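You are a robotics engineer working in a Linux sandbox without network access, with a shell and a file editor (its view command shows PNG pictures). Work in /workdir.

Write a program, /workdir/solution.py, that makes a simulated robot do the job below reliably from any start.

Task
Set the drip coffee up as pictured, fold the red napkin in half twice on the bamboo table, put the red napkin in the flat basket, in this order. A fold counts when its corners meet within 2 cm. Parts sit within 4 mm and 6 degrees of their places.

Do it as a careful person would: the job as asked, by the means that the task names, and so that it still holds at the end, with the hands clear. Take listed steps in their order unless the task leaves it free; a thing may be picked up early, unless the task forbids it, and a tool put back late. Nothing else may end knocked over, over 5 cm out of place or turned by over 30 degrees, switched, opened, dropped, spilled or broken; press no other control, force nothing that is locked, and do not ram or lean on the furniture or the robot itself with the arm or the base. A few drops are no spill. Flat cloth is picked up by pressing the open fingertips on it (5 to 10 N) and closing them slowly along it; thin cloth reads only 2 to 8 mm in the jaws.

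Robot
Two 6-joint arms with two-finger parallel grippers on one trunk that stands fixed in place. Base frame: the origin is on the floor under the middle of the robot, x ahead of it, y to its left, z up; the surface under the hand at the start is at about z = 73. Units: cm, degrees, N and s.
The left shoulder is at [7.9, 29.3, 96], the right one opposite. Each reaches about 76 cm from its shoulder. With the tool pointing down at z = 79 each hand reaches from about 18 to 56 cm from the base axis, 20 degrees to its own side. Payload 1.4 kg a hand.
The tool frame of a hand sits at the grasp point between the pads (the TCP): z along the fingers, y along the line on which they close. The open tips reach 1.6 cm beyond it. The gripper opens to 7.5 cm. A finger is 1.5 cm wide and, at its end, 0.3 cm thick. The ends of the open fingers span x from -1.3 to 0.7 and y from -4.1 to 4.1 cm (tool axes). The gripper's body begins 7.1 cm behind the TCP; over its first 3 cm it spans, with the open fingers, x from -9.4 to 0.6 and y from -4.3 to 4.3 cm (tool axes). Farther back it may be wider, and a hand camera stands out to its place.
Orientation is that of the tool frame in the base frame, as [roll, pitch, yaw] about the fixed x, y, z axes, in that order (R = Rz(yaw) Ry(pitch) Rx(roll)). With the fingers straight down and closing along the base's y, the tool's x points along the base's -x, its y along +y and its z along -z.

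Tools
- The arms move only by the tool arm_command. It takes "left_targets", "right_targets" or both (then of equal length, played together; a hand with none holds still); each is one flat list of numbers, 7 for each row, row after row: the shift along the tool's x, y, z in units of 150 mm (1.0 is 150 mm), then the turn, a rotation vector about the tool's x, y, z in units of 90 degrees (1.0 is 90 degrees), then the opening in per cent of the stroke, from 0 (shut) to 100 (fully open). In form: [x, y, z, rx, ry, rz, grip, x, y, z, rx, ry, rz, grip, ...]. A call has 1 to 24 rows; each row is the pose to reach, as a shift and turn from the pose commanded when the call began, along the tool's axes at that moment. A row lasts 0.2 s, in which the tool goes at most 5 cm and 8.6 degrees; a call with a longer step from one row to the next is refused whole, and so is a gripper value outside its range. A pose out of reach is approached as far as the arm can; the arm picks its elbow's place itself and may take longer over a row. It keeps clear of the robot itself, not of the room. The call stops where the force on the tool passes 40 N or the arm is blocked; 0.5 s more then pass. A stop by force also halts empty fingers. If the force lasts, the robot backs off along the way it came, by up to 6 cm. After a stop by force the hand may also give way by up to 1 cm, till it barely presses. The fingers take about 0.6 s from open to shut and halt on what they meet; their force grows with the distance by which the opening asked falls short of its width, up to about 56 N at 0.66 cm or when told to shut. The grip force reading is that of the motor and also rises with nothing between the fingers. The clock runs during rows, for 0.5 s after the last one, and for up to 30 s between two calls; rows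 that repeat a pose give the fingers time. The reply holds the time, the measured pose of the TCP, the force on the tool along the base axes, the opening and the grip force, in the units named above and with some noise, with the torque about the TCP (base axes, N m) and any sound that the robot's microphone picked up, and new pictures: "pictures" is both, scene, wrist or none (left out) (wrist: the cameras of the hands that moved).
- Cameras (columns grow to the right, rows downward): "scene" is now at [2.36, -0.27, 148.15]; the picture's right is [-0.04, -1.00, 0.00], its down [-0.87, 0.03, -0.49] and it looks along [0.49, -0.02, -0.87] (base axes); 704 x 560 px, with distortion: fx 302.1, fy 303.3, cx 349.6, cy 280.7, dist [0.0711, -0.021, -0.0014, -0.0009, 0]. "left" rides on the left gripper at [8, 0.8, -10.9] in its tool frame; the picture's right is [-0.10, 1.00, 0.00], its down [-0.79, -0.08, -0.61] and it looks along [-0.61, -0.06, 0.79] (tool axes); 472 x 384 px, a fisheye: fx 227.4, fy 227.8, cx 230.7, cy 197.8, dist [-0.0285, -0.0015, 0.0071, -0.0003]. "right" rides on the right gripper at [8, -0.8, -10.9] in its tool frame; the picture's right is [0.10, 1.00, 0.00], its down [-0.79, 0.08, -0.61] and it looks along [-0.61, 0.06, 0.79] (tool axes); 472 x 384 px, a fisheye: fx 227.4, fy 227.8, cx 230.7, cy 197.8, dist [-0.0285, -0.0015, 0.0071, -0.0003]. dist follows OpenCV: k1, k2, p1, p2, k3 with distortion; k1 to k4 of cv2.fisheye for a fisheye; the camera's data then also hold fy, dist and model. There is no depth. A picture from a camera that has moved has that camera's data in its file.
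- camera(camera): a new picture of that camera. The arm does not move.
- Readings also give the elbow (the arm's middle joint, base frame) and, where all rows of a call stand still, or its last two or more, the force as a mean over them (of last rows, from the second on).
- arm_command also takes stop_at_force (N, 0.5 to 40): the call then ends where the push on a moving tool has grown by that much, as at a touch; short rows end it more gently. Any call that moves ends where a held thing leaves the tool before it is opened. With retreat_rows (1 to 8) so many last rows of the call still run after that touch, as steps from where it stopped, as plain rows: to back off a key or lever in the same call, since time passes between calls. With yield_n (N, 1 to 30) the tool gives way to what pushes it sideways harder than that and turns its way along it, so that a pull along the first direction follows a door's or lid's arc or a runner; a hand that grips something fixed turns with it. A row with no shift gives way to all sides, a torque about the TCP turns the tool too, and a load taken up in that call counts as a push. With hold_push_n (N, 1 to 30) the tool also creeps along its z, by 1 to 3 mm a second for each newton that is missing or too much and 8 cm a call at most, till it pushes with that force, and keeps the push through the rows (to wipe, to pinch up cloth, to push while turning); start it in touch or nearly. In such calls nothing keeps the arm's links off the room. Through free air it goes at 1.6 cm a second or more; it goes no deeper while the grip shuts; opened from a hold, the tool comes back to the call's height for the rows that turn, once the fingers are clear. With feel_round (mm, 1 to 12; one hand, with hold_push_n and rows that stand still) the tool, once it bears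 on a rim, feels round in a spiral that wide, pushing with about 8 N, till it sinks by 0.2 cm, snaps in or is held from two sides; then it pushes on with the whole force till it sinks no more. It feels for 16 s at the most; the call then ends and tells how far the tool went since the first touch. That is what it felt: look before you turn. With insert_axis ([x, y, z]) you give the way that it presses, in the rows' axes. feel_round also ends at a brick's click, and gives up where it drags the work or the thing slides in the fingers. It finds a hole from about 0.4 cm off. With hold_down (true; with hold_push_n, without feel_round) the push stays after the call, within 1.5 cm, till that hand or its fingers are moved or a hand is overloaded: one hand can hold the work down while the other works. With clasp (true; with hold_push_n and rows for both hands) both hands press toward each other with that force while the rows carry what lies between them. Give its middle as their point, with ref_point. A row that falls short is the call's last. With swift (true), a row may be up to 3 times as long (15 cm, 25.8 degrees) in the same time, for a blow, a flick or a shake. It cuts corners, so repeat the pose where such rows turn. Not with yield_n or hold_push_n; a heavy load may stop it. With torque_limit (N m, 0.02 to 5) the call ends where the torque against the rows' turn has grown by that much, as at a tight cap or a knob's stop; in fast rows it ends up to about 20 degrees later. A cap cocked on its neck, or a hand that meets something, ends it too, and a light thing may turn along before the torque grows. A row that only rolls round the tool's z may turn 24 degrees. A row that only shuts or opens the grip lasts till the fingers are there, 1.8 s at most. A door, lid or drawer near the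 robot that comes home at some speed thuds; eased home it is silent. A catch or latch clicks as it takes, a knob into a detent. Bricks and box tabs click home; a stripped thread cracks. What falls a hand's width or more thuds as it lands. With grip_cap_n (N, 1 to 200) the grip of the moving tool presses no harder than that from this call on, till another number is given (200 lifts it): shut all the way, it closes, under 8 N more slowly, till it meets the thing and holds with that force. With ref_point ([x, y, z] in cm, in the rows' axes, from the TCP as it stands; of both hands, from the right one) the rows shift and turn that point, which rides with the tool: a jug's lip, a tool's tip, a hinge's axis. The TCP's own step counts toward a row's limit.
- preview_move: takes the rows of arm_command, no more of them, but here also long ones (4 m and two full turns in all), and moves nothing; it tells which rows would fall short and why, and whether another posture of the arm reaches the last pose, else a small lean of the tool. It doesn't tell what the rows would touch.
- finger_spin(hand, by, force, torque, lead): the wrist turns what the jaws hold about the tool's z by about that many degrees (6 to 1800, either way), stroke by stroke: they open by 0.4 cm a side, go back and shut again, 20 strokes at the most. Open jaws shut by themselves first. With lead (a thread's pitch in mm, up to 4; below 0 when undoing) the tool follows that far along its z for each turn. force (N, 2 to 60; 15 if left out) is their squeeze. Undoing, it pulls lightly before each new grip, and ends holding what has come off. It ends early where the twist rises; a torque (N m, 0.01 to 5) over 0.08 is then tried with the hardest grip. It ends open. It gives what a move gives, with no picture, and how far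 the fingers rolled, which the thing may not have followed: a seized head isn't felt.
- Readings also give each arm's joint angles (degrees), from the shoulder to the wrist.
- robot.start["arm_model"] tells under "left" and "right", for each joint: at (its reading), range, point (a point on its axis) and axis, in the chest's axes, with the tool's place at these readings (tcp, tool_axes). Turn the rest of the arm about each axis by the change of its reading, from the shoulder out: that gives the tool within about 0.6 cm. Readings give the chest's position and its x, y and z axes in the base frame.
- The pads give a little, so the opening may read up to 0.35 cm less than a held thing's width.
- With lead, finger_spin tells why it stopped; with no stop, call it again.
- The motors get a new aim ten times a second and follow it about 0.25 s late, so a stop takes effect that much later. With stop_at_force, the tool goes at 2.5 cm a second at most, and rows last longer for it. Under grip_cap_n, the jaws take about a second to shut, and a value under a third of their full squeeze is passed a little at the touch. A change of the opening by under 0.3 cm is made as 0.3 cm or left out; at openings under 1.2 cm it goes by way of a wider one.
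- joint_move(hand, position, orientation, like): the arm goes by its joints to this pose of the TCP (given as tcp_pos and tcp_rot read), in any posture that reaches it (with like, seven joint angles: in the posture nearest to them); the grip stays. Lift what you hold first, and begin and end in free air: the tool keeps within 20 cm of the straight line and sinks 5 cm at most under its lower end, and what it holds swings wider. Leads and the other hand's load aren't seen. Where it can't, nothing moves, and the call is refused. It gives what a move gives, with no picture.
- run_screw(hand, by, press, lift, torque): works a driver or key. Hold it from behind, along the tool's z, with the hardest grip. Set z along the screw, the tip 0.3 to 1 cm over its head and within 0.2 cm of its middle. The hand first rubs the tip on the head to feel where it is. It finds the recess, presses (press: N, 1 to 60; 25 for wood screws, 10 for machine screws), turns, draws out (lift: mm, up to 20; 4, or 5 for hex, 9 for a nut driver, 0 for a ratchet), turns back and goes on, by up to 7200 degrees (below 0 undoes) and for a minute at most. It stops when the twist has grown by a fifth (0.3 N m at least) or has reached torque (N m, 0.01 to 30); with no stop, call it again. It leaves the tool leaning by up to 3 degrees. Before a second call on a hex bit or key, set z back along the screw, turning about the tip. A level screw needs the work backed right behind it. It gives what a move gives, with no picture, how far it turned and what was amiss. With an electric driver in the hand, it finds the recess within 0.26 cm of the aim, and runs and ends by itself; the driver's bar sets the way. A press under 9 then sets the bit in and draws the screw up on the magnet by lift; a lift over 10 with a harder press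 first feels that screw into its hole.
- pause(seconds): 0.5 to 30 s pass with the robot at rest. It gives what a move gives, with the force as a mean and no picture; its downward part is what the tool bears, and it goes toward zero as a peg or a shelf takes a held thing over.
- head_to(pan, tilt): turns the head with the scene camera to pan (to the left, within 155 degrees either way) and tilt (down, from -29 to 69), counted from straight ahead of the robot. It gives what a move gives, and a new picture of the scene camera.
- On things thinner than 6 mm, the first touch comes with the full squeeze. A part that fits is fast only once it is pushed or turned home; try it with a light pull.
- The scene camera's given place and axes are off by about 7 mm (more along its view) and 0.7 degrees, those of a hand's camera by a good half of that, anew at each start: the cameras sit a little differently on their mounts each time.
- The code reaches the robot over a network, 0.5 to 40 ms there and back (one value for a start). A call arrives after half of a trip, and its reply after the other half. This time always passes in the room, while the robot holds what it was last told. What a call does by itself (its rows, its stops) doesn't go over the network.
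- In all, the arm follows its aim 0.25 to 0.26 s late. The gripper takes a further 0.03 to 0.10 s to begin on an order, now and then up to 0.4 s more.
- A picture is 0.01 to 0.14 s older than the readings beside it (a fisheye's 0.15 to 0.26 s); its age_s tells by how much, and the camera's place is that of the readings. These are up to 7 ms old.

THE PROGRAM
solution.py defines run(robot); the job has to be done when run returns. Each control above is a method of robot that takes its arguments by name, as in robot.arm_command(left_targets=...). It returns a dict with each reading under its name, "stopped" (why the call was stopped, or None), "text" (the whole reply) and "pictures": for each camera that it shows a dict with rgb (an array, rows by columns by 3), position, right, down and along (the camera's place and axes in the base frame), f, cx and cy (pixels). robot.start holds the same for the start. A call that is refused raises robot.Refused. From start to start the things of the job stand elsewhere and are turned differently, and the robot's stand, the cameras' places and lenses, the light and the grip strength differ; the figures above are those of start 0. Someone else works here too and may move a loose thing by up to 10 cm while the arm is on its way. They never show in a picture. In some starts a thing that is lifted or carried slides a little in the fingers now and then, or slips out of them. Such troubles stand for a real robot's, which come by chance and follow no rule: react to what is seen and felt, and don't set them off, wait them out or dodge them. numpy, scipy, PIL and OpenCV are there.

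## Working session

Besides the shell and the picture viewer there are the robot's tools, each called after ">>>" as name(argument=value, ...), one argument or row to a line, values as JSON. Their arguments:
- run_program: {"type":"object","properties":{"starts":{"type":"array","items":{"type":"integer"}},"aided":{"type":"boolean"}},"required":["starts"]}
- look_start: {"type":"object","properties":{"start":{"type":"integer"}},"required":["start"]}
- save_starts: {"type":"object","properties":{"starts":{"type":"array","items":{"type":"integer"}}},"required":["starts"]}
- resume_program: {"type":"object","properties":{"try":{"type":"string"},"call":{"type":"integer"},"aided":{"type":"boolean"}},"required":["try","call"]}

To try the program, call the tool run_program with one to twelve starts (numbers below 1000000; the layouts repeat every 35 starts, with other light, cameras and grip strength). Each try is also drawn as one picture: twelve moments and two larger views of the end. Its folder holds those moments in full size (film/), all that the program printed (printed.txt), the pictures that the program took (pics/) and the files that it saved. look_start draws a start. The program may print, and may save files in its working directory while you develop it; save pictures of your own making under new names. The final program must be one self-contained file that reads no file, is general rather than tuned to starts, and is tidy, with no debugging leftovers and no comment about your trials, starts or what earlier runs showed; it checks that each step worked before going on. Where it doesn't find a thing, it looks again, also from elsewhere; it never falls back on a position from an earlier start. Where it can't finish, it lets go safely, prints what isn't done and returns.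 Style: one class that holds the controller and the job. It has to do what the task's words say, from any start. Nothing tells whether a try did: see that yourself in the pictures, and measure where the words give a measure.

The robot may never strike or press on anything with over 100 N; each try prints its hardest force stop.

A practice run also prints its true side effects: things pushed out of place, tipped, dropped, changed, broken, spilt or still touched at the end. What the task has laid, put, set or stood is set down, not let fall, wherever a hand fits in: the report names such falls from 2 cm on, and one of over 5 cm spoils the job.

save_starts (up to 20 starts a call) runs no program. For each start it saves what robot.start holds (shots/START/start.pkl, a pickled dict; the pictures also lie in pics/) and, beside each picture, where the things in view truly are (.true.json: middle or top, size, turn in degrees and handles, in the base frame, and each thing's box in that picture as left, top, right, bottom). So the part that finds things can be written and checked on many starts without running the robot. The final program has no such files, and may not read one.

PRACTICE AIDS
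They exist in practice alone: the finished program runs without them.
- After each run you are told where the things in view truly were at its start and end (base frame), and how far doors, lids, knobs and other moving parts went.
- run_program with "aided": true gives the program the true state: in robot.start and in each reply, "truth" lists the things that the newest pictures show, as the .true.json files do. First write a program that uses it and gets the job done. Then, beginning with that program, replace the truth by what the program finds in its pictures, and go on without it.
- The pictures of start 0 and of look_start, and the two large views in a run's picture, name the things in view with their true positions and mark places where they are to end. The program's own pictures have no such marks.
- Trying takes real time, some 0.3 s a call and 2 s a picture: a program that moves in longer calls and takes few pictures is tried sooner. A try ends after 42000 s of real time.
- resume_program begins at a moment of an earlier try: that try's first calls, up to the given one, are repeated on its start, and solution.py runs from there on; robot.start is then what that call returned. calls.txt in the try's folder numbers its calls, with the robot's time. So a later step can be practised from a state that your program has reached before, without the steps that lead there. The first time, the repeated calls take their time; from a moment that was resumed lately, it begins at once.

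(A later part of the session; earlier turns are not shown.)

```bash
cd /workdir; cat src/50_class.py src/80_run.py; cat build.sh; cat tmp/dbg.py
```

```text
# ---------------------------------------------------------------- the controller and the job

# The filter's blocks of six numbers, each with its mean and standard deviation at the start. A joint's
# error is an offset, a sag under its load, a lag behind its last motion, and a play that any move renews.
ARM_ERRORS = {'offset': ([0] * 6, [1.5, 1.5, 1.5, 2, 2, 3]),
              'sag': ([0, 0.03, 0.1, 0.8, 0.8, 0], [0, 0.12, 0.25, 0.7, 0.7, 0.2]),
              'lag': ([0.12, 0.03, 0.03, 0, 0.05, 0.05], [0.06, 0.05, 0.06, 0.06, 0.07, 0.05]),
              'play': ([0] * 6, [0.07, 0.08, 0.1, 0.2, 0.25, 0.15]),
              'mount': ([0] * 6, [0.25, 0.25, 0.45, 0.4, 0.4, 0.4])}
BLOCKS = {'scene': ([0] * 6, [0.7, 0.7, 1.0, 0.7, 0.7, 0.7]), 'glance': ([0] * 6, [0.08] * 6),
          **{(hand, kind): prior for hand in SIDE for kind, prior in ARM_ERRORS.items()},
          **{name: ([0] * 6, [0] * 6) for name in (*RINGS, 'napkin')}}
SLOT = {key: slice(6 * i, 6 * i + 6) for i, key in enumerate(BLOCKS)}
# The share of a thing's edges that a picture has to show for it to count as seen.
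SEEN = {'server': 0.47, 'phin': 0.5, 'lid': 0.55, 'tea': 0.5, 'press': 0.5, 'pot': 0.45, 'tumbler': 0.4,
        'basket': 0.45, 'napkin': 0.55}
# The score that a search's find has to reach.
FOUND = {'server': 0.5, 'phin': 0.35, 'lid': 0.45, 'tea': 0.18, 'press': 0.38, 'pot': 0.25, 'tumbler': 0.24, 'basket': 0.38}


class Job:
    """A step that can't be done raises RuntimeError; the job then lets go, looks again and tries anew."""

    def __init__(self, robot):
        self.robot, self.reading = robot, robot.start
        self.x = np.concatenate([mean for mean, _ in BLOCKS.values()]).astype(float)
        self.spread = np.diag(np.concatenate([sigma for _, sigma in BLOCKS.values()]) ** 2)
        self.anchor, self.holder, self.fixtures, self.missed = {}, {}, {'table': shift(z=TABLE)}, set(FOUND)
        self.aim = {hand: self.read(hand) for hand in SIDE}
        self.gap = {hand: self.reading[hand + '_finger_gap'] for hand in SIDE}
        self.q = {hand: joints(hand, self.read(hand)) for hand in SIDE}
        self.loads = {hand: joint_loads(hand, self.q[hand]) for hand in SIDE}
        self.sense = {hand: np.zeros(6) for hand in SIDE}
        self.mount = {hand: invert(self.read(hand)) @ camera_pose(robot.start['pictures'][hand]) for hand in SIDE}
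        self.pictures, self.placed, self.adrift, self.tilts = {}, [], set(), {}
        self.cloth = self.corners = self.edge = self.origin = None
        self.yaw = 0.0

    # ------------------------------------------------------------ the belief

    def read(self, hand):
        roll, pitch, yaw = self.reading[hand + '_tcp_rot']
        return shift(*self.reading[hand + '_tcp_pos']) @ turn(2, yaw) @ turn(1, pitch) @ turn(0, roll)

    def joint_errors(self, hand, x, loads):
        offset, sag, lag, play = (x[SLOT[hand, kind]] for kind in ('offset', 'sag', 'lag', 'play'))
        return offset + sag * loads - lag * self.sense[hand] + play

    def tool(self, hand, x=None):
        """Where the hand truly is."""
        x = self.x if x is None else x
        return links(hand, self.q[hand] + self.joint_errors(hand, x, self.loads[hand]))[-1]

    def tools(self):
        return {hand: self.tool(hand) for hand in SIDE}

    def reading_for(self, hand, pose):
        """What the hand reads when it truly is at pose."""
        q = joints(hand, pose)
        return links(hand, q - self.joint_errors(hand, self.x, joint_loads(hand, q)))[-1]

    def eye(self, camera, x=None):
        x = self.x if x is None else x
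        if camera == 'scene':
            return self.pictures['scene']['pose'] @ twist(x[SLOT['scene']] + x[SLOT['glance']])
        return self.tool(camera, x) @ self.mount[camera] @ twist(x[SLOT[camera, 'mount']])

    def pose(self, name, x=None):
        x = self.x if x is None else x
        local = self.anchor[name] @ twist(x[SLOT[name]])
        return self.tool(self.holder[name], x) @ local if self.holder.get(name) else local

    def poses(self):
        return {**self.fixtures, **{name: self.pose(name) for name in self.anchor}}

    def columns(self, *owners):
        """The filter's entries that belong to these things, hands or cameras."""
        owners += ('glance',) * ('scene' in owners) + tuple(self.holder.get(owner) for owner in owners)
        return [i for key, slot in SLOT.items() if (key if isinstance(key, str) else key[0]) in owners
                for i in range(slot.start, slot.stop)]

    def learn(self, miss, *owners):
        """Updates the filter with the knowledge that miss(x) is a standard normal error."""
        prior = self.x
        for _ in range(3):
            value, slope = derive(miss, self.x, self.columns(*owners))
            gain = np.linalg.solve(slope @ self.spread @ slope.T + np.eye(len(value)), slope @ self.spread).T
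            before, self.x = self.x, prior - gain @ (value - slope @ (self.x - prior))
            if abs(self.x - before).max() < 0.3:
                break
        rest = np.eye(len(prior)) - gain @ slope
        self.spread = rest @ self.spread @ rest.T + gain @ gain.T

    def forget(self, key, kept, sigma):
        """Keeps only a share of what is known of a block, and adds new doubt."""
        slot, kept = SLOT[key], np.broadcast_to(kept, 6)
        self.x[slot] *= kept
        self.spread[slot] *= kept[:, None]
        self.spread[:, slot] *= kept
        self.spread[slot, slot] += np.diag(np.square(sigma))

    def put(self, name, pose, sigma):
        self.anchor[name], self.holder[name] = pose, None
        self.forget(name, 0, sigma)

    def loosen(self, name, slide, angle):
        """Allows for a thing's having moved: over its support, or between the pads."""
        if self.holder[name]:
            lever = invert(self.anchor[name]) @ shift(*PAD)
            slope = derive(lambda v: untwist(lever @ twist(v) @ invert(lever)), np.zeros(6), range(6))[1]
            slope *= [slide, 0.005, slide, angle / 10, angle, angle / 10]
            self.spread[SLOT[name], SLOT[name]] += slope @ slope.T
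        elif self.pose(name)[2, 3] > TABLE + 0.6:
            self.forget(name, 1, [slide / 2, slide / 2, slide / 2, angle, angle, 0])
        else:
            self.forget(name, 1, [slide, slide, 0, 0, 0, angle])

    def hand_over(self, name, holder):
        """Lets a thing ride with a hand from now on, or with none."""
        def local(x):
            return (invert(self.tool(holder, x)) if holder else np.eye(4)) @ self.pose(name, x)

        anchor, change = local(self.x), np.eye(len(self.x))
        change[SLOT[name]] = derive(lambda x: untwist(invert(anchor) @ local(x)), self.x, self.columns(name, holder))[1]
        self.spread = change @ self.spread @ change.T
        self.x[SLOT[name]] = 0
        self.anchor[name], self.holder[name] = anchor, holder

    def note(self, reply):
        self.reading = reply
        for hand in SIDE:
            q = joints(hand, self.read(hand))
            moved, self.q[hand] = q - self.q[hand], q
            if abs(moved).max() > 0.12:
                self.loads[hand] = joint_loads(hand, q)
                self.sense[hand] = np.clip(self.sense[hand] + moved / 0.2, -1, 1)
                kept = np.exp(-abs(moved) / 1.0 - 0.1)
                self.forget((hand, 'play'), kept, np.sqrt(1 - kept ** 2) * ARM_ERRORS['play'][1])
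                self.forget((hand, 'offset'), 1, np.full(6, 0.015 * np.sqrt(abs(moved).max())))
                for name in (name for name, holder in self.holder.items() if holder == hand):
                    self.loosen(name, 0.02 + 0.003 * abs(moved).max(), 0.2 + 0.03 * abs(moved).max())

    # ------------------------------------------------------------ looking

    def develop(self, camera, picture):
        picture = self.pictures[camera] = dict(picture, planes=colour_planes(picture['rgb']))
        if camera == 'scene':
            picture.update(pose=camera_pose(picture), clear=np.ones(picture['planes'].shape[:2], np.float32))
            self.forget('glance', 0, BLOCKS['glance'][1])
        else:
            tool = invert(self.eye(camera)) @ self.tool(camera)
            picture['clear'] = hand_mask(picture, tool, self.reading[camera + '_finger_gap'])
        picture['tint'] = table_tint(picture)
        return picture

    def register(self, picture, relative, edges_at, enough, *owners):
        """Fits edges whose pose in the camera's frame is relative(x), and learns from them if enough are found."""
        guess = relative(self.x)
        slope = derive(lambda x: untwist(invert(guess) @ relative(x)), self.x, self.columns(*owners))[1]
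        pose, share, evidence = fit_edges(picture, guess, slope @ self.spread @ slope.T, edges_at)
        if share >= enough:
            self.learn(lambda x: evidence[0] @ untwist(invert(pose) @ relative(x)) - evidence[1], *owners)
        return share >= enough

    def see_fingers(self, hand, picture):
        """Learns from the fingers' outline how the camera sits on the hand."""
        picture = dict(picture, planes=colour_planes(picture['rgb']), clear=np.ones(picture['rgb'].shape[:2], 'f4'))
        edges = finger_edges(self.reading[hand + '_finger_gap'])
        return self.register(picture, lambda x: invert(self.mount[hand] @ twist(x[SLOT[hand, 'mount']])),
                             lambda _: edges, 0.6, hand)

    def see(self, camera, name):
        """Looks for a thing in a camera's last picture: True if seen, False if it isn't there, None if unsure."""
        picture, eye, poses = self.pictures[camera], self.eye(camera), self.poses()

        def edges_at(pose):
            edges = unhidden_edges(name, {**poses, name: eye @ pose}, eye[:3, 3])
            if len(edges) == 0:
                return edges
            return edges[sample(picture['clear'], project(picture, carry(pose, edges[:, :3]))) > 0.9]

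        def relative(x):
            return invert(self.eye(camera, x)) @ self.pose(name, x)

        guess = relative(self.x)
        shown, whole = len(edges_at(guess)), len(thing_edges(name, invert(guess)[:3, 3]))
        if shown < max(10, 0.3 * whole):
            return None
        if self.register(picture, relative, edges_at, SEEN[name], camera, name):
            return True
        if name in self.placed or self.sunk(name) or shown < 0.6 * whole and not self.holder[name]:
            return None
        spread = self.spread.copy()
        self.loosen(name, 0.8, 6)
        if self.register(picture, relative, edges_at, SEEN[name] + 0.1, camera, name):
            return True
        self.spread = spread
        return False

    def observe(self, camera, picture):
        """Updates the belief from a picture."""
        self.develop(camera, picture)
        for name in SEEN:
            seen = self.see(camera, name) if name in self.anchor else None
            if seen is not None:
                self.missed = self.missed - {name} if seen else self.missed | {name}

    def search(self, camera, strictness=1.0):
        """Searches the table in a camera's last picture for the missed things; tells whether all are found."""
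        for name in FOUND:
            if name not in self.missed or self.holder.get(name):
                continue
            others = {other: self.pose(other) for other in self.anchor.keys() - self.missed - set(self.placed)}
            for score, pose in find_on_table(self.pictures[camera], self.eye(camera), name):
                middle = np.append(carry(pose, [0, 0, 0.6]), 1.0)
                if score > FOUND[name] * strictness and middle[0] > (self.edge or 0) - 3 and all(
                        distance(middle, *other) > 0 for other in others.items() if other[0] in FOUND):
                    self.put(name, pose, [1, 1, 0.02, 0.1, 0.1, 3])
                    if self.see(camera, name) or strictness == 1:
                        self.missed.discard(name)
                        break
            for part in self.placed if name == 'server' else []:
                self.put(part, seat(part, self.poses()), [0.5, 0.5, 0.1, 1.5, 1.5, 0])
        return not self.missed & {name for name in FOUND if not self.holder.get(name)}

    def survey(self):
        """Parks the hands and finds what is not where it was thought to be: with the scene camera, then with a hand's."""
        for pan, tilt, aside in ((-6, 58, 0), (-14, 62, 5), (4, 54, 8)):
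            for hand in sorted(SIDE, key=lambda hand: self.read(hand)[0, 3]):
                self.park(hand, aside)
            self.note(self.robot.head_to(pan=pan, tilt=tilt))
            self.observe('scene', self.reading['pictures']['scene'])
            if self.search('scene'):
                return
        for x, y in [] if self.load('right') else itertools.product((28, 42), (-35, -18, 0)):
            self.travel('right', tool_pose([x, y, 96], heading(outward('right', [x, y]))), look=True)
            if self.search('right', 0.7):
                return
        raise RuntimeError('not found: ' + ', '.join(sorted(self.missed)))

    # ------------------------------------------------------------ moving

    def play(self, rows, look=False, **options):
        """Sends rows of (commanded pose, opening in cm) for one or both hands; tells whether all of them ran."""
        count = len(next(iter(rows.values())))
        for first in range(0, count, 24):
            targets = {}
            for hand, line in rows.items():
                back = invert(self.aim[hand])
                targets[hand + '_targets'] = [
                    float(value) for pose, gap in line[first:first + 24]
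                    for value in (*untwist(back @ pose) / np.repeat([15, 90], 3), np.clip(100 * gap / STROKE, 0, 100))]
            last = first + 24 >= count
            self.note(self.robot.arm_command(pictures='wrist' if look and last else 'none', **targets, **options))
            cut = self.reading['stopped'] or 'out of reach' in self.reading['text']
            for hand, line in rows.items():
                self.aim[hand], self.gap[hand] = line[first:first + 24][-1]
                if cut or 'hold_push_n' in options:
                    self.aim[hand] = self.read(hand)
                    self.adrift.add(hand)
            for name, holder in self.holder.items():
                if holder and self.gap[holder] == 0 and not self.holds(holder, GRIPS[name][0]):
                    self.hand_over(name, None)
                    self.put(name, shift(*self.pose(name)[:2, 3], TABLE), [2, 2, 0.02, 0.1, 0.1, 3])
                    self.missed.add(name)
                    raise RuntimeError(f'the {name} slipped out of the fingers')
            if cut:
                return False
        for hand in rows if look else []:
            self.observe(hand, self.reading['pictures'][hand])
        return True

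    def settle(self, hand):
        """Makes the commanded pose known again after a call that left it unknown. For free air only."""
        if hand in self.adrift:
            self.aim[hand] = self.read(hand)
            with contextlib.suppress(self.robot.Refused):
                self.note(self.robot.joint_move(hand=hand, position=self.reading[hand + '_tcp_pos'],
                                                orientation=self.reading[hand + '_tcp_rot'],
                                                like=self.reading[hand + '_joint angles']))
                self.adrift.discard(hand)

    def glide(self, ways, gap=None, speed=3.0, look=False, rest=0, **options):
        """Moves hands together through commanded poses, easing into and out of each."""
        rows = {hand: [] for hand in ways}
        for leg in range(len(next(iter(ways.values())))):
            ends = {hand: ([self.aim[hand]] + way)[leg:leg + 2] for hand, way in ways.items()}
            if all(abs(a - b).max() < 1e-3 for a, b in ends.values()):
                continue
            cruise = max(steps_between(a, b, speed, 2.7 * speed) for a, b in ends.values())
            pace = np.minimum(1, (np.minimum(np.arange(cruise + 2), np.arange(cruise + 2)[::-1]) + 1) / 3)
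            pace = pace if cruise > 1 else np.ones(1)
            for hand, (a, b) in ends.items():
                rows[hand] += [blend(a, b, share) for share in np.cumsum(pace) / pace.sum()]
        for hand, line in rows.items():
            line += [ways[hand][-1]] * max(rest, 2 * look, len(line) == 0)
        return self.play({hand: [(pose, self.gap[hand] if gap is None else gap) for pose in line]
                          for hand, line in rows.items()}, look, **options)

    def go(self, hand, *poses, **options):
        """Moves a hand through true poses."""
        return self.glide({hand: [self.reading_for(hand, pose) for pose in poses]}, **options)

    def nudge(self, hand, pose, wiggle=0.0, **options):
        """Corrects a hand by what it lacks of a true pose nearby, so that friction is made up for.

        The command never lies more than a light push under the hand. A wiggle circles round it on the way.
        """
        wanted = self.reading_for(hand, pose)
        lead = untwist(invert(wanted) @ self.aim[hand] @ invert(self.tool(hand)) @ pose)
        lead *= np.repeat([min(1, 1.0 / (norm(lead[:3]) + 1e-9)), min(1, 1.0 / (norm(lead[3:]) + 1e-9))], 3)
        aim = wanted @ twist(lead)
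        aim[2, 3] = max(aim[2, 3], self.read(hand)[2, 3] - 1.1)
        if wiggle:
            phases = np.linspace(0, np.pi, 22)
            way = [shift(*wiggle * np.sin(a) ** 0.5 * turn(2, np.degrees(6 * a))[:2, 0]) @ aim for a in phases[:-1]]
            return self.play({hand: [(pose, self.gap[hand]) for pose in way + [aim] * 3]}, **options)
        return self.glide({hand: [aim]}, **{'speed': 0.7, **options})

    def load(self, hand):
        for name, holder in self.holder.items():
            if holder == hand:
                return name, invert(self.tool(hand)) @ self.pose(name)
        return None

    def travel(self, hand, goal, spared=(), **options):
        """Takes a hand to a true pose, over whatever stands between."""
        gap = max(self.reading[hand + '_finger_gap'], options.get('gap') or 0)
        way, _ = plan_route(hand, self.tools(), goal, gap, self.poses(), spared, self.load(hand))
        if hand in self.adrift or options.get('gap', STROKE) < gap - 0.1:
            self.go(hand, way.pop(0))
            self.settle(hand)
        if not self.go(hand, *way, **options):
            raise RuntimeError('the arm did not get to where it was sent')

    def park(self, hand, aside=0):
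        """Takes a hand out of the scene camera's way; what it holds stays upright."""
        goal = tool_pose([22 - aside / 2, -(41 + aside) * SIDE[hand], 100], -20 * SIDE[hand])
        if self.load(hand):
            lean = np.degrees(np.arccos(-self.tool(hand)[2, 2]))
            goal = tool_pose([28, -(50 + aside) * SIDE[hand], 93], -40 * SIDE[hand], lean)
        if norm((self.tool(hand) - goal)[:3, 3]) > 3.5:
            self.travel(hand, goal)

    def fingers(self, hand, gap, rows=3, **options):
        line = [(self.aim[hand], value) for value in np.linspace(self.reading[hand + '_finger_gap'], gap, rows + 1)[1:]]
        return self.play({hand: line + line[-1:] * 2}, **options)

    # ------------------------------------------------------------ the whole job

    def release(self):
        """Sets down what the hands hold, and lets go."""
        pinching = [hand for hand in SIDE if self.holds_cloth(hand)]
        if pinching:
            for hand in pinching:
                self.settle(hand)
            drop = min(clearance([self.tool(hand)], 0, self.poses()) for hand in pinching) - 2
            self.glide({hand: [shift(z=-max(drop, 0)) @ self.aim[hand]] for hand in pinching}, speed=1.5)
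        for hand in SIDE:
            if self.load(hand):
                name = self.load(hand)[0]
                self.go(hand, shift(z=STACKING[name][2] + 1.5) @ self.tool(hand), speed=1.0)
                self.stand(name, hand, *self.origin)
            elif self.gap[hand] == 0:
                self.fingers(hand, min(self.reading[hand + '_finger_gap'] + 2, STROKE))
                self.withdraw(hand, 3)

    def attempt(self, step, *arguments):
        """Does a step of the job; after a trouble it lets go, looks and tries again. Tells whether it is done."""
        for tries in range(6):
            try:
                if tries:
                    self.release()
                    self.survey()
                step(*arguments)
                return True
            except (RuntimeError, self.robot.Refused) as trouble:
                print(trouble)
        return False

    def begin(self):
        self.find_napkin()
        self.fixtures['card'] = shift(*self.pose('server')[:3, 3]) @ CARD

    def finish(self):
        self.release()
        for hand in sorted(SIDE, key=lambda hand: self.read(hand)[0, 3]):
            self.park(hand)

    def run(self):
        for hand in SIDE:
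            self.see_fingers(hand, self.robot.start['pictures'][hand])
        steps = [('finding the things', self.begin), ('making room', self.make_room),
                 *((f'setting up the {name}', self.place, name) for name in STACKING),
                 ('folding the napkin', self.fold), ('putting the napkin in the basket', self.stow)]
        while steps and self.attempt(*steps[0][1:]):
            del steps[0]
        for _ in range(2):
            with contextlib.suppress(RuntimeError, self.robot.Refused):
                self.finish()
        print('Not done: ' + ', '.join(words for words, *_ in steps) if steps else 'Done.')


def run(robot):
    Job(robot).run()
#!/bin/bash
cd /workdir; cat src/[0-9]*.py > tmp/core.py
cp tmp/core.py solution.py; for f in "$@"; do cat tmp/$f.py >> solution.py; done
python3 -c "import ast;ast.parse(open('/workdir/solution.py').read())"


# ======== DEBUG WRAPPER (development only)
import pickle, time, sys, traceback, copy
np.set_printoptions(precision=2, suppress=True, linewidth=220)
NM = {'server': 'coffee server', 'basket': 'flat basket', 'phin': 'phin cup', 'tea': 'small tea cup', 'pot': 'milk pot', 'lid': 'phin lid', 'press': 'phin press', 'tumbler': 'small tumbler'}
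_fit = fit_edges
SHARES = []
def fit_edges(*a):
    r = _fit(*a); SHARES.append(r[1]); return r
class Dbg(Job):
    def __init__(s, robot):
        s.f = open('out.txt', 'w'); s.pk = open('log.pkl', 'wb'); s.truth = {}; s.n = 0; s.nobs = 0; s.t0 = time.time()
        Job.__init__(s, robot); s.take_truth(robot.start)
    def P(s, *a): print(*a, file=s.f, flush=True)
    def take_truth(s, r):
        for t in r.get('truth') or []: s.truth[t['name']] = t
    def where(s): return '>'.join(f.name for f in traceback.extract_stack() if f.name in Job.__dict__ and f.name not in ('run', 'note', 'play', 'glide', 'attempt', 'place', 'step', 'observe', 'go', 'fold', 'stow', 'glance'))[-60:]
    def state(s): return copy.deepcopy({k: v for k, v in s.__dict__.items() if k not in ('robot', 'f', 'pk', 'pictures', 'reading')} | {'reading': {k: v for k, v in s.reading.items() if k not in ('pictures', 'text')}})
    def note(s, r):
        s.n += 1; s.take_truth(r); Job.note(s, r)
    def play(s, rows, look=False, **o):
        try: return Job.play(s, rows, look, **o)
        finally: s.report(rows)
    def report(s, rows):
        r = s.reading
        for h in rows:
            s.P('#%d t%.0f w%.0f' % (s.n, r['clock'], time.time() - s.t0), s.where(), h[0], len(rows[h]), s.tool(h)[:3, 3], 'lag', (s.read(h) - s.aim[h])[:3, 3], 'F', r[h + '_force'], 'gap', r[h + '_finger_gap'], r[h + '_finger_force'], (r['stopped'] or ''.join(str(v) for k, v in r.items() if 'out of reach' in k))[:90])
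    def see(s, c, name):
        k = len(SHARES); r = Job.see(s, c, name)
        if SHARES[k:]: s.line += ' %s%s%s' % (name[:3], {True: ':', False: '!', None: '?'}[r], '/'.join('%d' % (100 * v) for v in SHARES[k:]))
        return r
    def observe(s, c, p):
        pickle.dump(dict(i=s.nobs, n=s.n, where=s.where(), cam=c, pic={k: v for k, v in p.items() if k != 'rgb'}, png=cv2.imencode('.png', p['rgb'])[1], state=s.state()), s.pk); s.pk.flush()
        s.line = ''; r = Job.observe(s, c, p); extra = ''
        for name in STACKING:
            if name in s.anchor and name not in s.placed and all(n in s.anchor for n in supports(name)):
                d = s.pose(name)[:3, 3] - seat(name, s.poses())[:3, 3]; extra = ' | %s off %s tilt %.1f' % (name, d, s.off_seat(name)[2])
                sup = STACKING[name][0]
                if NM[name] in s.truth and NM[sup] in s.truth:
                    def mid(n): return carry(s.pose(n), [0, 0, {'server': .95}.get(n) or max(b[2] for b in BODIES[n]) / 2])
                    extra += ' ERR %s ttilt %s' % (mid(name) - mid(sup) - np.subtract(s.truth[NM[name]]['centre'], s.truth[NM[sup]]['centre']), s.truth[NM[name]].get('tilt'))
                break
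        s.P('  obs%d' % s.nobs, c[0], s.line, extra); s.nobs += 1
        return r
def run(robot):
    j = Dbg(robot); import builtins
    def pr(*a, **k):
        if 'file' not in k: j.P('>>', *a)
        else: builtins.print(*a, **k)
    globals()['print'] = pr
    try: j.run()
    except (Exception, KeyboardInterrupt):
        j.P(traceback.format_exc()); print(traceback.format_exc()[-100:])
    j.P('END', j.n, time.process_time())
```

```bash
cd /workdir; cat src/60_coffee.py src/45_cloth.py src/40_plan.py
```

```text
    # ------------------------------------------------------------ the coffee

    def off_seat(self, name, aside=(0, 0, 0)):
        """A part's distance from its place, or from a spot aside of it, level and in height, and its tilt."""
        miss = invert(shift(*aside) @ seat(name, self.poses())) @ self.pose(name)
        return norm(miss[:2, 3]), miss[2, 3], np.degrees(np.arccos(min(miss[2, 2], 1)))

    def sunk(self, name):
        """Whether the press has dipped into the cup, where little of it shows."""
        if name != 'press' or 'phin' not in self.anchor:
            return False
        level, height, _ = self.off_seat(name)
        return level < 1.5 and height < STACKING[name][2] + 0.8

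    def between_pads(self, hand, name, x):
        held = invert(self.tool(hand, x)) @ self.pose(name, x)
        return np.array([carry(held, [0, 0, GRIPS[name][1] + 1])[1] / 0.06, held[1, 2] / np.radians(0.7)])

    def holds(self, hand, width):
        return abs(self.reading[hand + '_finger_gap'] - width) < 0.7

    def withdraw(self, hand, rise, **options):
        """Draws a hand back from a thing: upward, and along the fingers where they lean."""
        start = self.tool(hand)
        back = -start[:3, 2] * [1, 1, 0]
        self.go(hand, shift(*(back * rise * 0.7)) @ shift(z=rise) @ start, speed=1.5, **options)

    def grasp(self, name, hand, grip, width, above):
        """Comes down on a thing and closes the fingers on it; grip gives the hand's pose from the thing's."""
        def goal(rise=0.0):
            return shift(z=rise) @ grip(self.pose(name))

        self.park('left' if hand == 'right' else 'right')
        planned = self.pose(name)[:3, 3]
        self.travel(hand, goal(above), gap=opening(width), look=True)
        if name in self.missed or norm(self.pose(name)[:3, 3] - planned) > 1.5:
            raise RuntimeError(f'the {name} has been moved')
        self.go(hand, goal(above), goal(0.3), speed=1.5, look=True)
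        for _ in range(5):
            if name not in self.missed and (abs(goal() - self.tool(hand))[:3, 3] < [0.2, 0.2, 0.3]).all():
                break
            self.nudge(hand, goal(), look=True)
        if name in self.missed or norm((goal() - self.tool(hand))[:3, 3]) > 0.7:
            raise RuntimeError(f'the {name} is not between the fingers')
        self.fingers(hand, width + 0.5, 2, grip_cap_n=GRIP_FORCE)
        self.fingers(hand, 0, 1, grip_cap_n=GRIP_FORCE)
        if not self.holds(hand, width):
            raise RuntimeError(f'the fingers missed the {name}')

    def take(self, name, hand, lean, yaw):
        """Grips a part and lifts it a little."""
        width, height = GRIPS[name]
        self.grasp(name, hand, lambda pose: grip_pose(name, pose[:3, 3], yaw, lean), width, HEIGHTS[name] - height + 3)
        self.origin = self.pose(name)[:3, 3], yaw
        self.forget(name, 1, [0.15, 0.15, 0.03, 1.5, 1.5, 0])
        self.learn(lambda x: self.between_pads(hand, name, x), hand, name)
        self.hand_over(name, hand)
        self.go(hand, shift(z=2) @ self.tool(hand), speed=1.0, look=True)

    def holding_at(self, hand, foot, yaw):
        """The hand's pose that has the held part upright at foot."""
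        back = invert(self.load(hand)[1])
        return shift(*foot) @ turn(2, yaw + 90 - heading(back[:2, 1])) @ back

    def let_go(self, name, hand, rest):
        """Opens the fingers on a part that should come to rest at the given pose, and looks at it."""
        self.fingers(hand, GRIPS[name][0] + 0.5, 3)
        self.put(name, rest, [0.12, 0.12, 0.1, 1.5, 1.5, 0])
        self.missed.discard(name)
        self.fingers(hand, min(GRIPS[name][0] + 1.3, STROKE), 2, look=True)
        self.withdraw(hand, HEIGHTS[name] - GRIPS[name][1] + 2, look=True)

    def set_down(self, name, hand, yaw):
        """Brings the held part over its place, lowers it in and lets go.

        The hand's camera tells least how far away the part is, so further tries aim a little nearer and farther.
        """
        depth, aside = STACKING[name][2], np.zeros(3)

        def over(rise):
            return self.holding_at(hand, seat(name, self.poses())[:3, 3] + aside + [0, 0, rise], yaw)

        def step(rise, wiggle=0.0):
            for support in supports(name):
                self.loosen(support, 0.02 + wiggle / 5, 0.15)
            self.nudge(hand, over(rise), wiggle, look=True)
            return self.off_seat(name, aside)[:2]

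        self.travel(hand, over(depth + 2), supports(name), speed=2.0, look=True)
        if 'server' in self.missed:
            self.survey()
            self.travel(hand, over(depth + 2), supports(name), speed=2.0, look=True)
        for attempt, farther in enumerate((0, -0.2, 0.2, 0, -0.4, 0.4)):
            aside = farther * turn(2, yaw)[:3, 0]
            level, height, _ = self.off_seat(name, aside)
            for _ in range(7):
                if level < 0.1 and depth + 0.15 < height < depth + 1.0:
                    break
                level, height = step(max(depth + 0.6, height - 0.7))
            stalls = 0
            while height > (0.5 if name == 'press' else 0.15) and stalls < (1 if height < 0.3 else 3):
                before = height
                level, height = step(max(height - 0.9, -0.2), (0.2 + 0.04 * attempt) * stalls)
                stalls += height > before - 0.12
            if height < max(0.35, depth / 4):
                break
            self.go(hand, shift(z=max(depth + 1 - height, 0.8)) @ self.tool(hand), speed=0.7, look=True)
        else:
            raise RuntimeError(f'the {name} does not go into its place')
        self.let_go(name, hand, seat(name, self.poses()))

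    def stand(self, name, hand, foot, yaw):
        """Stands a held part on a free spot."""
        self.travel(hand, self.holding_at(hand, foot + [0, 0, 1.5], yaw), speed=2.0, look=True)
        for _ in range(5):
            if self.pose(name)[2, 3] > foot[2] + 0.15:
                self.nudge(hand, self.holding_at(hand, foot, yaw), look=True)
        self.let_go(name, hand, shift(*self.pose(name)[:2, 3], foot[2]))

    def set_aside(self, name):
        foot, hand, lean, yaw_up, yaw_down = plan_aside(name, self.poses(), self.cloth, self.edge)
        self.take(name, hand, lean, yaw_up)
        self.stand(name, hand, foot, yaw_down)

    def slide_server(self, way, hand, width, grip):
        """Grips a ring of the empty server and slides it over the table."""
        self.grasp('server', hand, lambda pose: pose @ grip, width, 4)
        self.put('server', way[-1], [0.8, 0.8, 0.02, 0.1, 0.1, 5])
        self.go(hand, *(pose @ grip for pose in way[1:]), speed=0.7)
        self.fingers(hand, opening(width))
        self.withdraw(hand, 4, look=True)
        self.survey()

    def make_room(self):
        """Brings the empty server's rings within easy reach; the part nearest to it may have to give way."""
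        for _ in range(3):
            poses = self.poses()
            merit = seating_merit(poses)
            slide = plan_slide(poses, self.cloth, merit + 0.6 if merit > 0 else 2) if merit < 2.8 else None
            if slide:
                self.slide_server(*slide)
            elif merit > 0:
                return
            else:
                self.set_aside(min(STACKING, key=lambda name: norm((poses[name] - poses['server'])[:3, 3])))
        if seating_merit(self.poses()) < 0:
            raise RuntimeError('the server is out of reach')

    def place(self, name):
        def plan():
            return plan_part(name, self.poses(), seat(name, self.poses())[:3, 3])

        merit, hand, lean, yaw_up, yaw_down = plan()
        if merit < 0:
            self.set_aside(name)
            merit, hand, lean, yaw_up, yaw_down = plan()
        if merit < 0:
            raise RuntimeError(f'there is no room to handle the {name}')
        self.take(name, hand, lean, yaw_up)
        self.set_down(name, hand, yaw_down)
        level, height, tilt = self.off_seat(name)
        if level > 0.3 or abs(height) > 0.35 or tilt > 4 or name in self.missed:
            raise RuntimeError(f'the {name} does not sit in its place')
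        self.placed.append(name)


# ---------------------------------------------------------------- how the hands hold cloth

SQUARE = 30.3


def strains(hand, pose, gap, poses):
    """What speaks against a pose: joint limits, reach and nearby things."""
    farther = shift(*2.5 * outward(hand, pose[:3, 3])) @ pose
    short = norm((links(hand, joints(hand, farther))[-1] - farther)[:3, 3])
    room = min(clearance([pose], gap, poses, ('table', 'basket')),
               clearance([shift(z=z) @ pose for z in (0, 2, 4, 6)], gap, {name: poses[name] for name in STACKING}) - 0.5)
    return np.array([max(6 - leeway(hand, pose), 0) / 2.2 + 2 * short, 1.7 * max(1.5 - room, 0)])


def ease(aims, poses, guesses=None, level=(), fixed=None, gap=0.0, upright=10, onward=(0, 0, 0)):
    """For each hand's spot and yaw, the tool's pose with the least swing, lean and roll that reach it with ease.

    Also returns these tilts. The hands in level keep both fingertips equally high. fixed holds the pose of a hand that stays.
    """
    def unpack(values):
        tilts = {hand: tilt * [1, 1, hand not in level] for hand, tilt in zip(aims, values.reshape(-1, 3))}
        return {hand: tips_pose(spot, yaw + tilts[hand][0], *tilts[hand][1:]) for hand, (spot, yaw) in aims.items()}, tilts

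    def faults(values):
        tools, tilts = unpack(values)
        both = {**(fixed or {}), **tools}
        parts = [[1.7 * max(margin - room_between(both), 0) if len(both) > 1 else 0]]
        for hand, tilt in tilts.items():
            parts += [(tilt - [0, upright, 0]) / ([15, 10, 1] if hand in level else [30, 40, 30]), strains(hand, shift(*onward) @ tools[hand], gap, poses)]
        return np.concatenate(parts)

    margin = 1.8 + 0.15 * max(np.ptp([spot for spot, _ in aims.values()], axis=0).max() - 14, 0)
    starts = [np.ravel([(guesses or {}).get(hand, (0, upright, 0)) for hand in aims]), np.tile([0, 30, 0], len(aims))]
    fits = [least_squares(faults, start + 0.1, x_scale=10, ftol=0.01, max_nfev=15) for start in starts]
    return unpack(min(fits, key=lambda fit: fit.cost).x)


def gathering(pose, way, start, gap, step, follow):
    """The pose and gap of a hand that has gone from one gap to another on cloth that lies toward way.

    It follows by a share of the change, so that the inner finger stays, and rolls to keep the outer one a step lower.
    """
    pivot = shift(*carry(pose, TIPS) + way * gap / 2) @ turn(2, heading(way))
    roll = np.degrees(step / max(start + 0.3, 1.5) - step / max(gap + 0.3, 1.5))
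    return shift(*way * (start - gap) * follow) @ pivot @ turn(1, roll) @ invert(pivot) @ pose, gap


def flat_frame(point, yaw):
    return shift(*point[:2], TABLE) @ turn(2, yaw)


def line_aims(frame, x, z, width, facings):
    """Each hand's spot and yaw for holding the ends of a line, x ahead of its frame and z over it."""
    return {hand: (carry(frame, [x, -SIDE[hand] * width / 2, z]), heading(frame[:2, 0]) + 90 * facing)
            for hand, facing in facings.items()}


def trail(hand, frame, x, z):
    """The spot and yaw of a hand that draws a corner along a frame's x."""
    return {hand: (carry(frame, [x, 0, z]), heading(frame[:2, 0]))}


def strip_site(poses, edge, limit):
    """Where the first fold's open side is laid, no farther left than limit: a frame with x toward the fold.

    The strip points at the robot, keeps off the other things, and lets the hands finish both folds within easy reach.
    """
    area = np.array([[x, y, 0, 2.5] for x in np.linspace(0, 19, 5) for y in np.linspace(-15, 15, 7)])
    sites = []
    for slant, y in itertools.product(range(10, 31, 4), range(-10, 36)):
        site = flat_frame([0, y], slant - 90)
        site = shift(max(edge + V['margin'], 26) - carry(site, area[:, :3])[:, 0].min()) @ site
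        balls = np.column_stack([carry(site, area[:, :3]), area[:, 3]])
        room = min(distance(balls, name, pose) for name, pose in poses.items() if name in RINGS)
        reaches = [norm(carry(site, spot)[:2] - [6, -30 * SIDE[hand]])
                   for hand, spot in (('left', [4.5, 14, 0]), ('right', [28, 0, 0]), ('right', [3.5, -14, 0]))]
        sites.append((np.sum(np.maximum(np.subtract(reaches, [56, 48, 50]), 0) ** 2) / 10 + slant / 10 + abs(y - 10) / 50
                      + 10 * max(-room, 0) + 5 * max(balls[:, 1].max() - limit, 0), len(sites), site))
    return min(sites)[2]


# ---------------------------------------------------------------- room to move

# The coffee in the card's order: each part's support, its height on it, and how deep it dips in.
STACKING = {'tumbler': ('server', BOARD, 0.7), 'phin': ('tumbler', 7.25, 0.55), 'press': ('phin', 1.95, 4.15),
            'lid': ('phin', 5.4, 0.7), 'pot': ('server', BOARD, 0.7), 'tea': ('server', BOARD, 0.7)}
# How each part is held: its width in the jaws and the height of the fingertips on it.
GRIPS = {'tumbler': (5.5, 5.2), 'phin': (5.4, 3.5), 'press': (1.2, 2.7), 'lid': (1.45, 1.8),
         'pot': (4.1, 2.3), 'tea': (4.6, 2.3)}
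PAD = np.array([-0.35, 0, 0.9])
TIPS = np.array([0.2, 0, TIP])
GRIP_FORCE = 35
LEANS = range(10, 57, 4)
# Flat things as rounded boxes: corner radius, bottom, top and half the straight lengths.
SLABS = {'server': [(2.07, 0, RING_TOP, 6.4, 4.7)], 'basket': [(1.5, 0, 2.4, 8.5, 8.5)],
         'napkin': [(0.1, 0, 0.1, 15, 15)], 'card': [(0.1, 0, 31, 5, 28)], 'table': [(0.1, -30, 0, 200, 200)]}
CARD = shift(8.3) @ turn(1, 28) @ shift(5)  # it leans back, close behind the server
HAND_BALLS = np.array([[x, y, -8.2, 1.3] for x in (-0.6, -4.4, -6.4, -8.4) for y in (-3.9, -2, 0, 2, 3.9)]
                      + [[-4.4, 0, z, 3.3] for z in (-12, -17, -22)]
                      + [[8.7, 0.8, -12.2, 2.3], [8.7, -0.8, -12.2, 2.3], [5, 0, -13, 1.3], [2, 0, -13, 1.3]])
FINGER_BALLS = np.array([[0.7 - r - share * (2 - 2 * r + 0.86 * (TIP - z)), r, z, r] for share in (0, 0.5, 1)
                         for z, r in ((1.4, 0.2), (0, 0.3), (-1.5, 0.45), (-3, 0.75), (-4.5, 1.1), (-6, 1.3))])


def opening(width):
    return min(width + 2.2, STROKE)


def seat(name, poses):
    support, height, _ = STACKING[name]
    return poses[support] @ shift(*SEATS.get(name, (0, 0))[:2], height)


def supports(name):
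    return {STACKING[name][0]} | supports(STACKING[name][0]) if name in STACKING else set()


def grip_pose(name, foot, yaw, lean):
    """The tool's pose for holding a part that stands upright at foot."""
    pose = tool_pose([0, 0, 0], yaw, lean)
    axis, lowest = carry(pose, PAD), carry(pose, [0.5, 0, TIP])
    return shift(*(foot - [axis[0], axis[1], lowest[2] - GRIPS[name][1]])) @ pose


def tips_pose(spot, yaw, lean, roll=0.0):
    """The tool's pose with its fingertips at a spot; a roll tilts it sideways."""
    return shift(*spot) @ turn(2, yaw) @ turn(0, roll) @ turn(1, 180 - lean) @ shift(*-TIPS)


def distance(balls, name, pose):
    """The least distance of balls (x, y, z, radius in the last axis) from a thing."""
    points = carry(invert(pose), balls[..., :3])
    least = np.inf
    for radius, bottom, top, *straight in BODIES.get(name) or SLABS[name]:
        out = norm(np.maximum(abs(points[..., :2]) - (straight or 0), 0), axis=-1) - radius
        up = np.maximum(points[..., 2] - top, bottom - points[..., 2])
        gap = np.hypot(np.maximum(out, 0), np.maximum(up, 0)) + np.minimum(np.maximum(out, up), 0)
        least = min(least, (gap - balls[..., 3]).min())
    return least


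def clearance(tools, gap, poses, spared=(), load=None):
    """The least distance of the hand from the things, over the given tool poses.

    load is a held part's name and pose in the tool. It and the fingers' ends may touch the spared things.
    """
    fingers = np.vstack([(FINGER_BALLS + [0, gap / 2, 0, 0]) * [1, side, 1, 1] for side in (1, -1)])
    ends, body = fingers[fingers[:, 2] > -2], np.vstack([fingers[fingers[:, 2] <= -2], HAND_BALLS])
    if load:
        rim = [[r * np.cos(a), r * np.sin(a), z] for r, bottom, top in BODIES[load[0]] for z in (bottom, top)
               for a in np.arange(10) * np.pi / 5]
        ends = np.vstack([ends, np.column_stack([carry(load[1], rim), np.zeros(len(rim))])])
    balls = np.vstack([body, ends])
    balls = np.array([np.column_stack([carry(tool, balls[:, :3]), balls[:, 3]]) for tool in tools])
    return min(distance(balls[:, :len(body)] if name in spared else balls, name, pose)
               for name, pose in poses.items() if not (load and name == load[0]))


def outward(hand, point):
    """The level direction from a shoulder to a point."""
    way = np.array([point[0] - 6, point[1] + 30 * SIDE[hand], 0])
    return way / norm(way)


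def best_yaw(hand, name, foot, lean, poses, spared, rise):
    """The merit and the yaw of the best way to come down on a part's place by rise."""
    options = [(-np.inf, 0.0)]
    for swing in range(-90, 91, 10):
        yaw = heading(outward(hand, foot)) + swing
        tools = [shift(z=z) @ grip_pose(name, foot, yaw, lean) for z in (0, rise / 2, rise)]
        slack = min(leeway(hand, tools[0]), leeway(hand, tools[2]))
        if slack > 2:
            room = clearance(tools, opening(GRIPS[name][0]), poses, spared)
            merit = min(room, 1.2) * 2 + min(room, 3) * 0.3 + min(slack, 10) / 8 - abs(swing) / 150
            options.append((merit - 10 * (room < 0.4), yaw))
    return max(options)


def plan_part(name, poses, foot, leans=LEANS):
    """The best merit, hand, lean, and yaws for taking a part and setting it at foot; the merit is over 0 if it can be done."""
    others = {other: pose for other, pose in poses.items() if other != name}
    plans = []
    for hand, lean in itertools.product(SIDE, leans):
        down, yaw_down = best_yaw(hand, name, foot, lean, others, supports(name), STACKING[name][2] + 1)
        if down > -5:
            up, yaw_up = best_yaw(hand, name, poses[name][:3, 3], lean, others, supports(name), 4)
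            plans.append((min(up, down) + 0.2 * max(up, down) - abs(lean) / 50, hand, lean, yaw_up, yaw_down))
    return max(plans, default=(-np.inf, None, 0, 0, 0))


def seating_merit(poses):
    """The merit of the hardest place to come down on, when the parts are set up in their order."""
    poses, merits = dict(poses), []
    for name in STACKING:
        del poses[name]
        merits.append(max(best_yaw(hand, name, seat(name, poses)[:3, 3], lean, poses, supports(name), 2)[0]
                          for hand, lean in itertools.product(SIDE, LEANS)))
        poses[name] = seat(name, poses)
    return min(merits)


def free_spots(poses, cloth, edge):
    """Spots on the table within easy reach that keep off the things and the cloth, the roomiest first."""
    spots = np.array(list(itertools.product(np.arange(max(edge + 5, 30), 53, 2), range(-40, 10, 2), [TABLE])))
    rooms = [min(norm(cloth - spot, axis=1).min(), distance(np.append(spot, 5), 'server', poses['server']),
                 *(distance(np.append(spot, 0), name, pose) for name, pose in poses.items() if name in RINGS)) for spot in spots]
    return [spots[i] for i in np.argsort(rooms)[::-1] if rooms[i] > 4.5]


def plan_aside(name, poses, cloth, edge):
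    """A free spot for a part, and the hand, lean and yaws for bringing it there."""
    others = {other: pose for other, pose in poses.items() if other != name}
    for foot in free_spots(others, cloth, edge)[:5]:
        merit, *plan = plan_part(name, poses, foot, range(-22, 57, 8))
        if merit > 0:
            return foot, *plan
    raise RuntimeError(f'there is no room to handle the {name}')


def ring_grip(way, poses):
    """The merit, hand, width and pose in the server's frame of the best grip round a ring for sliding it along way."""
    grips = [(-np.inf,)]
    for (x, y, radius), hand, lean, swing in itertools.product(SEATS.values(), SIDE, range(16, 53, 6), range(-80, 81, 10)):
        foot, width = carry(way[0], [x, y, BOARD + 0.1]), 2 * (radius + RING_WALL)
        grip = invert(way[0]) @ tips_pose(foot, heading(outward(hand, foot)) + swing, lean)
        slack = min(leeway(hand, pose @ grip) for pose in way[::2])
        if slack > 3:
            room = clearance([pose @ grip for pose in way], opening(width), poses, ['server'])
            grips.append((min(room, 1.2) - 0.7 - 10 * (room < 0.7) + min(slack, 10) / 20 - lean / 200, hand, width, grip))
    return max(grips, key=lambda grip: grip[0])


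def plan_slide(poses, cloth, wanted):
    """A short way for the empty server to where its seating merit is over wanted, and a grip for it; or None."""
    outline = np.array([[x, y, 1] for x in np.linspace(-6.4, 6.4, 7) for y in np.linspace(-4.7, 4.7, 4)])
    others, ways = {name: pose for name, pose in poses.items() if name not in ('server', 'table')}, []
    for x, y, angle in itertools.product(range(-8, 1), range(-6, 7, 3), range(-78, 79, 13)):
        way = [shift(x * share, y * share) @ poses['server'] @ turn(2, angle * share) for share in np.linspace(0, 1, 5)]
        balls = np.array([np.column_stack([carry(pose, outline), np.full(len(outline), 2.07)]) for pose in way])
        if all(distance(balls[1:], name, pose) > min(1.0, distance(balls[0], name, pose)) for name, pose in others.items()) \
                and distance(np.column_stack([cloth, np.ones(len(cloth))]), 'server', way[-1]) > 0:
            big, pot, tea = (norm(carry(way[-1], [*ring[:2], 0])[:2] - [6, -30]) for ring in SEATS.values())
            effort = 0.4 * np.hypot(x, y) + abs(angle) / 15 + 3 * (np.hypot(x, y) > 4.5 or abs(angle) > 30)
            ways.append((max(2 * max(pot + 1, tea - 1) - big, 64) + effort, len(ways), way))
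    for _, _, way in sorted(ways)[:6]:
        if seating_merit({**poses, 'server': way[-1]}) > wanted:
            merit, *grip = ring_grip(way, poses)
            if merit > 0:
                return way, *grip
    return None


def steps_between(start, end, stride, angle):
    change = untwist(invert(start) @ end)
    return int(np.ceil(max(norm(change[:3]) / stride, norm(change[3:]) / angle, 1e-6)))


def plan_route(hand, hands, goal, gap, poses, spared=(), load=None):
    """Waypoints that rise, cross and come down, as low as the things allow; and their clearance."""
    def raised(pose, height, back):
        low, out = pose[2, 3], outward(hand, pose[:3, 3])
        pose = shift(*-back * out) @ shift(z=max(height - low, 0)) @ pose
        for _ in range(20):
            q = joints(hand, pose)
            step = (float(body_room(hand, q) < 2.5) - (q[2] < 30)) * out - [0, 0, q[3] > 85 and pose[2, 3] > low + 1]
            if not step.any():
                break
            pose = shift(*step) @ pose
        return pose

    def apart(tools):
        return min(room_between({**hands, hand: tool}) for tool in tools)

    start = hands[hand]
    wanted = min(2.5, clearance([start, goal], gap, poses, spared, load) - 0.1)
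    lowest, routes = max(start[2, 3], goal[2, 3]), []
    for height, (back, aside) in itertools.product(np.arange(lowest, max(lowest + 5, 103), 2), ((0, 0), (5, 0), (10, 0), (0, 10))):
        way = [start, raised(start, height, 0), raised(shift(y=-aside * SIDE[hand]) @ goal, height, back), goal]
        if back or aside:
            way.insert(3, raised(goal, min(height, goal[2, 3] + 4), 0))
        tools = [blend(a, b, share) for a, b in zip(way, way[1:])
                 for share in np.linspace(0, 1, steps_between(a, b, 1.5, 6) + 1)[1:]]
        over = [tool for tool in tools if min(norm((tool - end)[:2, 3]) for end in (start, goal)) > 1.5]
        room = min(clearance(tools, gap, poses, spared, load) - wanted,
                   clearance(over, gap, poses, (), load) - min(wanted, 1.5) if over else 0)
        room += min(0, min(leeway(hand, tool) for tool in tools) - 0.5)
        room += min(0, apart(tools[::2]) - min(2.5, apart([start, goal]) - 0.2))
        routes.append((room, way[1:]))
        if room >= 0:
            break
    room, way = max(routes, key=lambda route: route[0])
    return way, room + wanted
```

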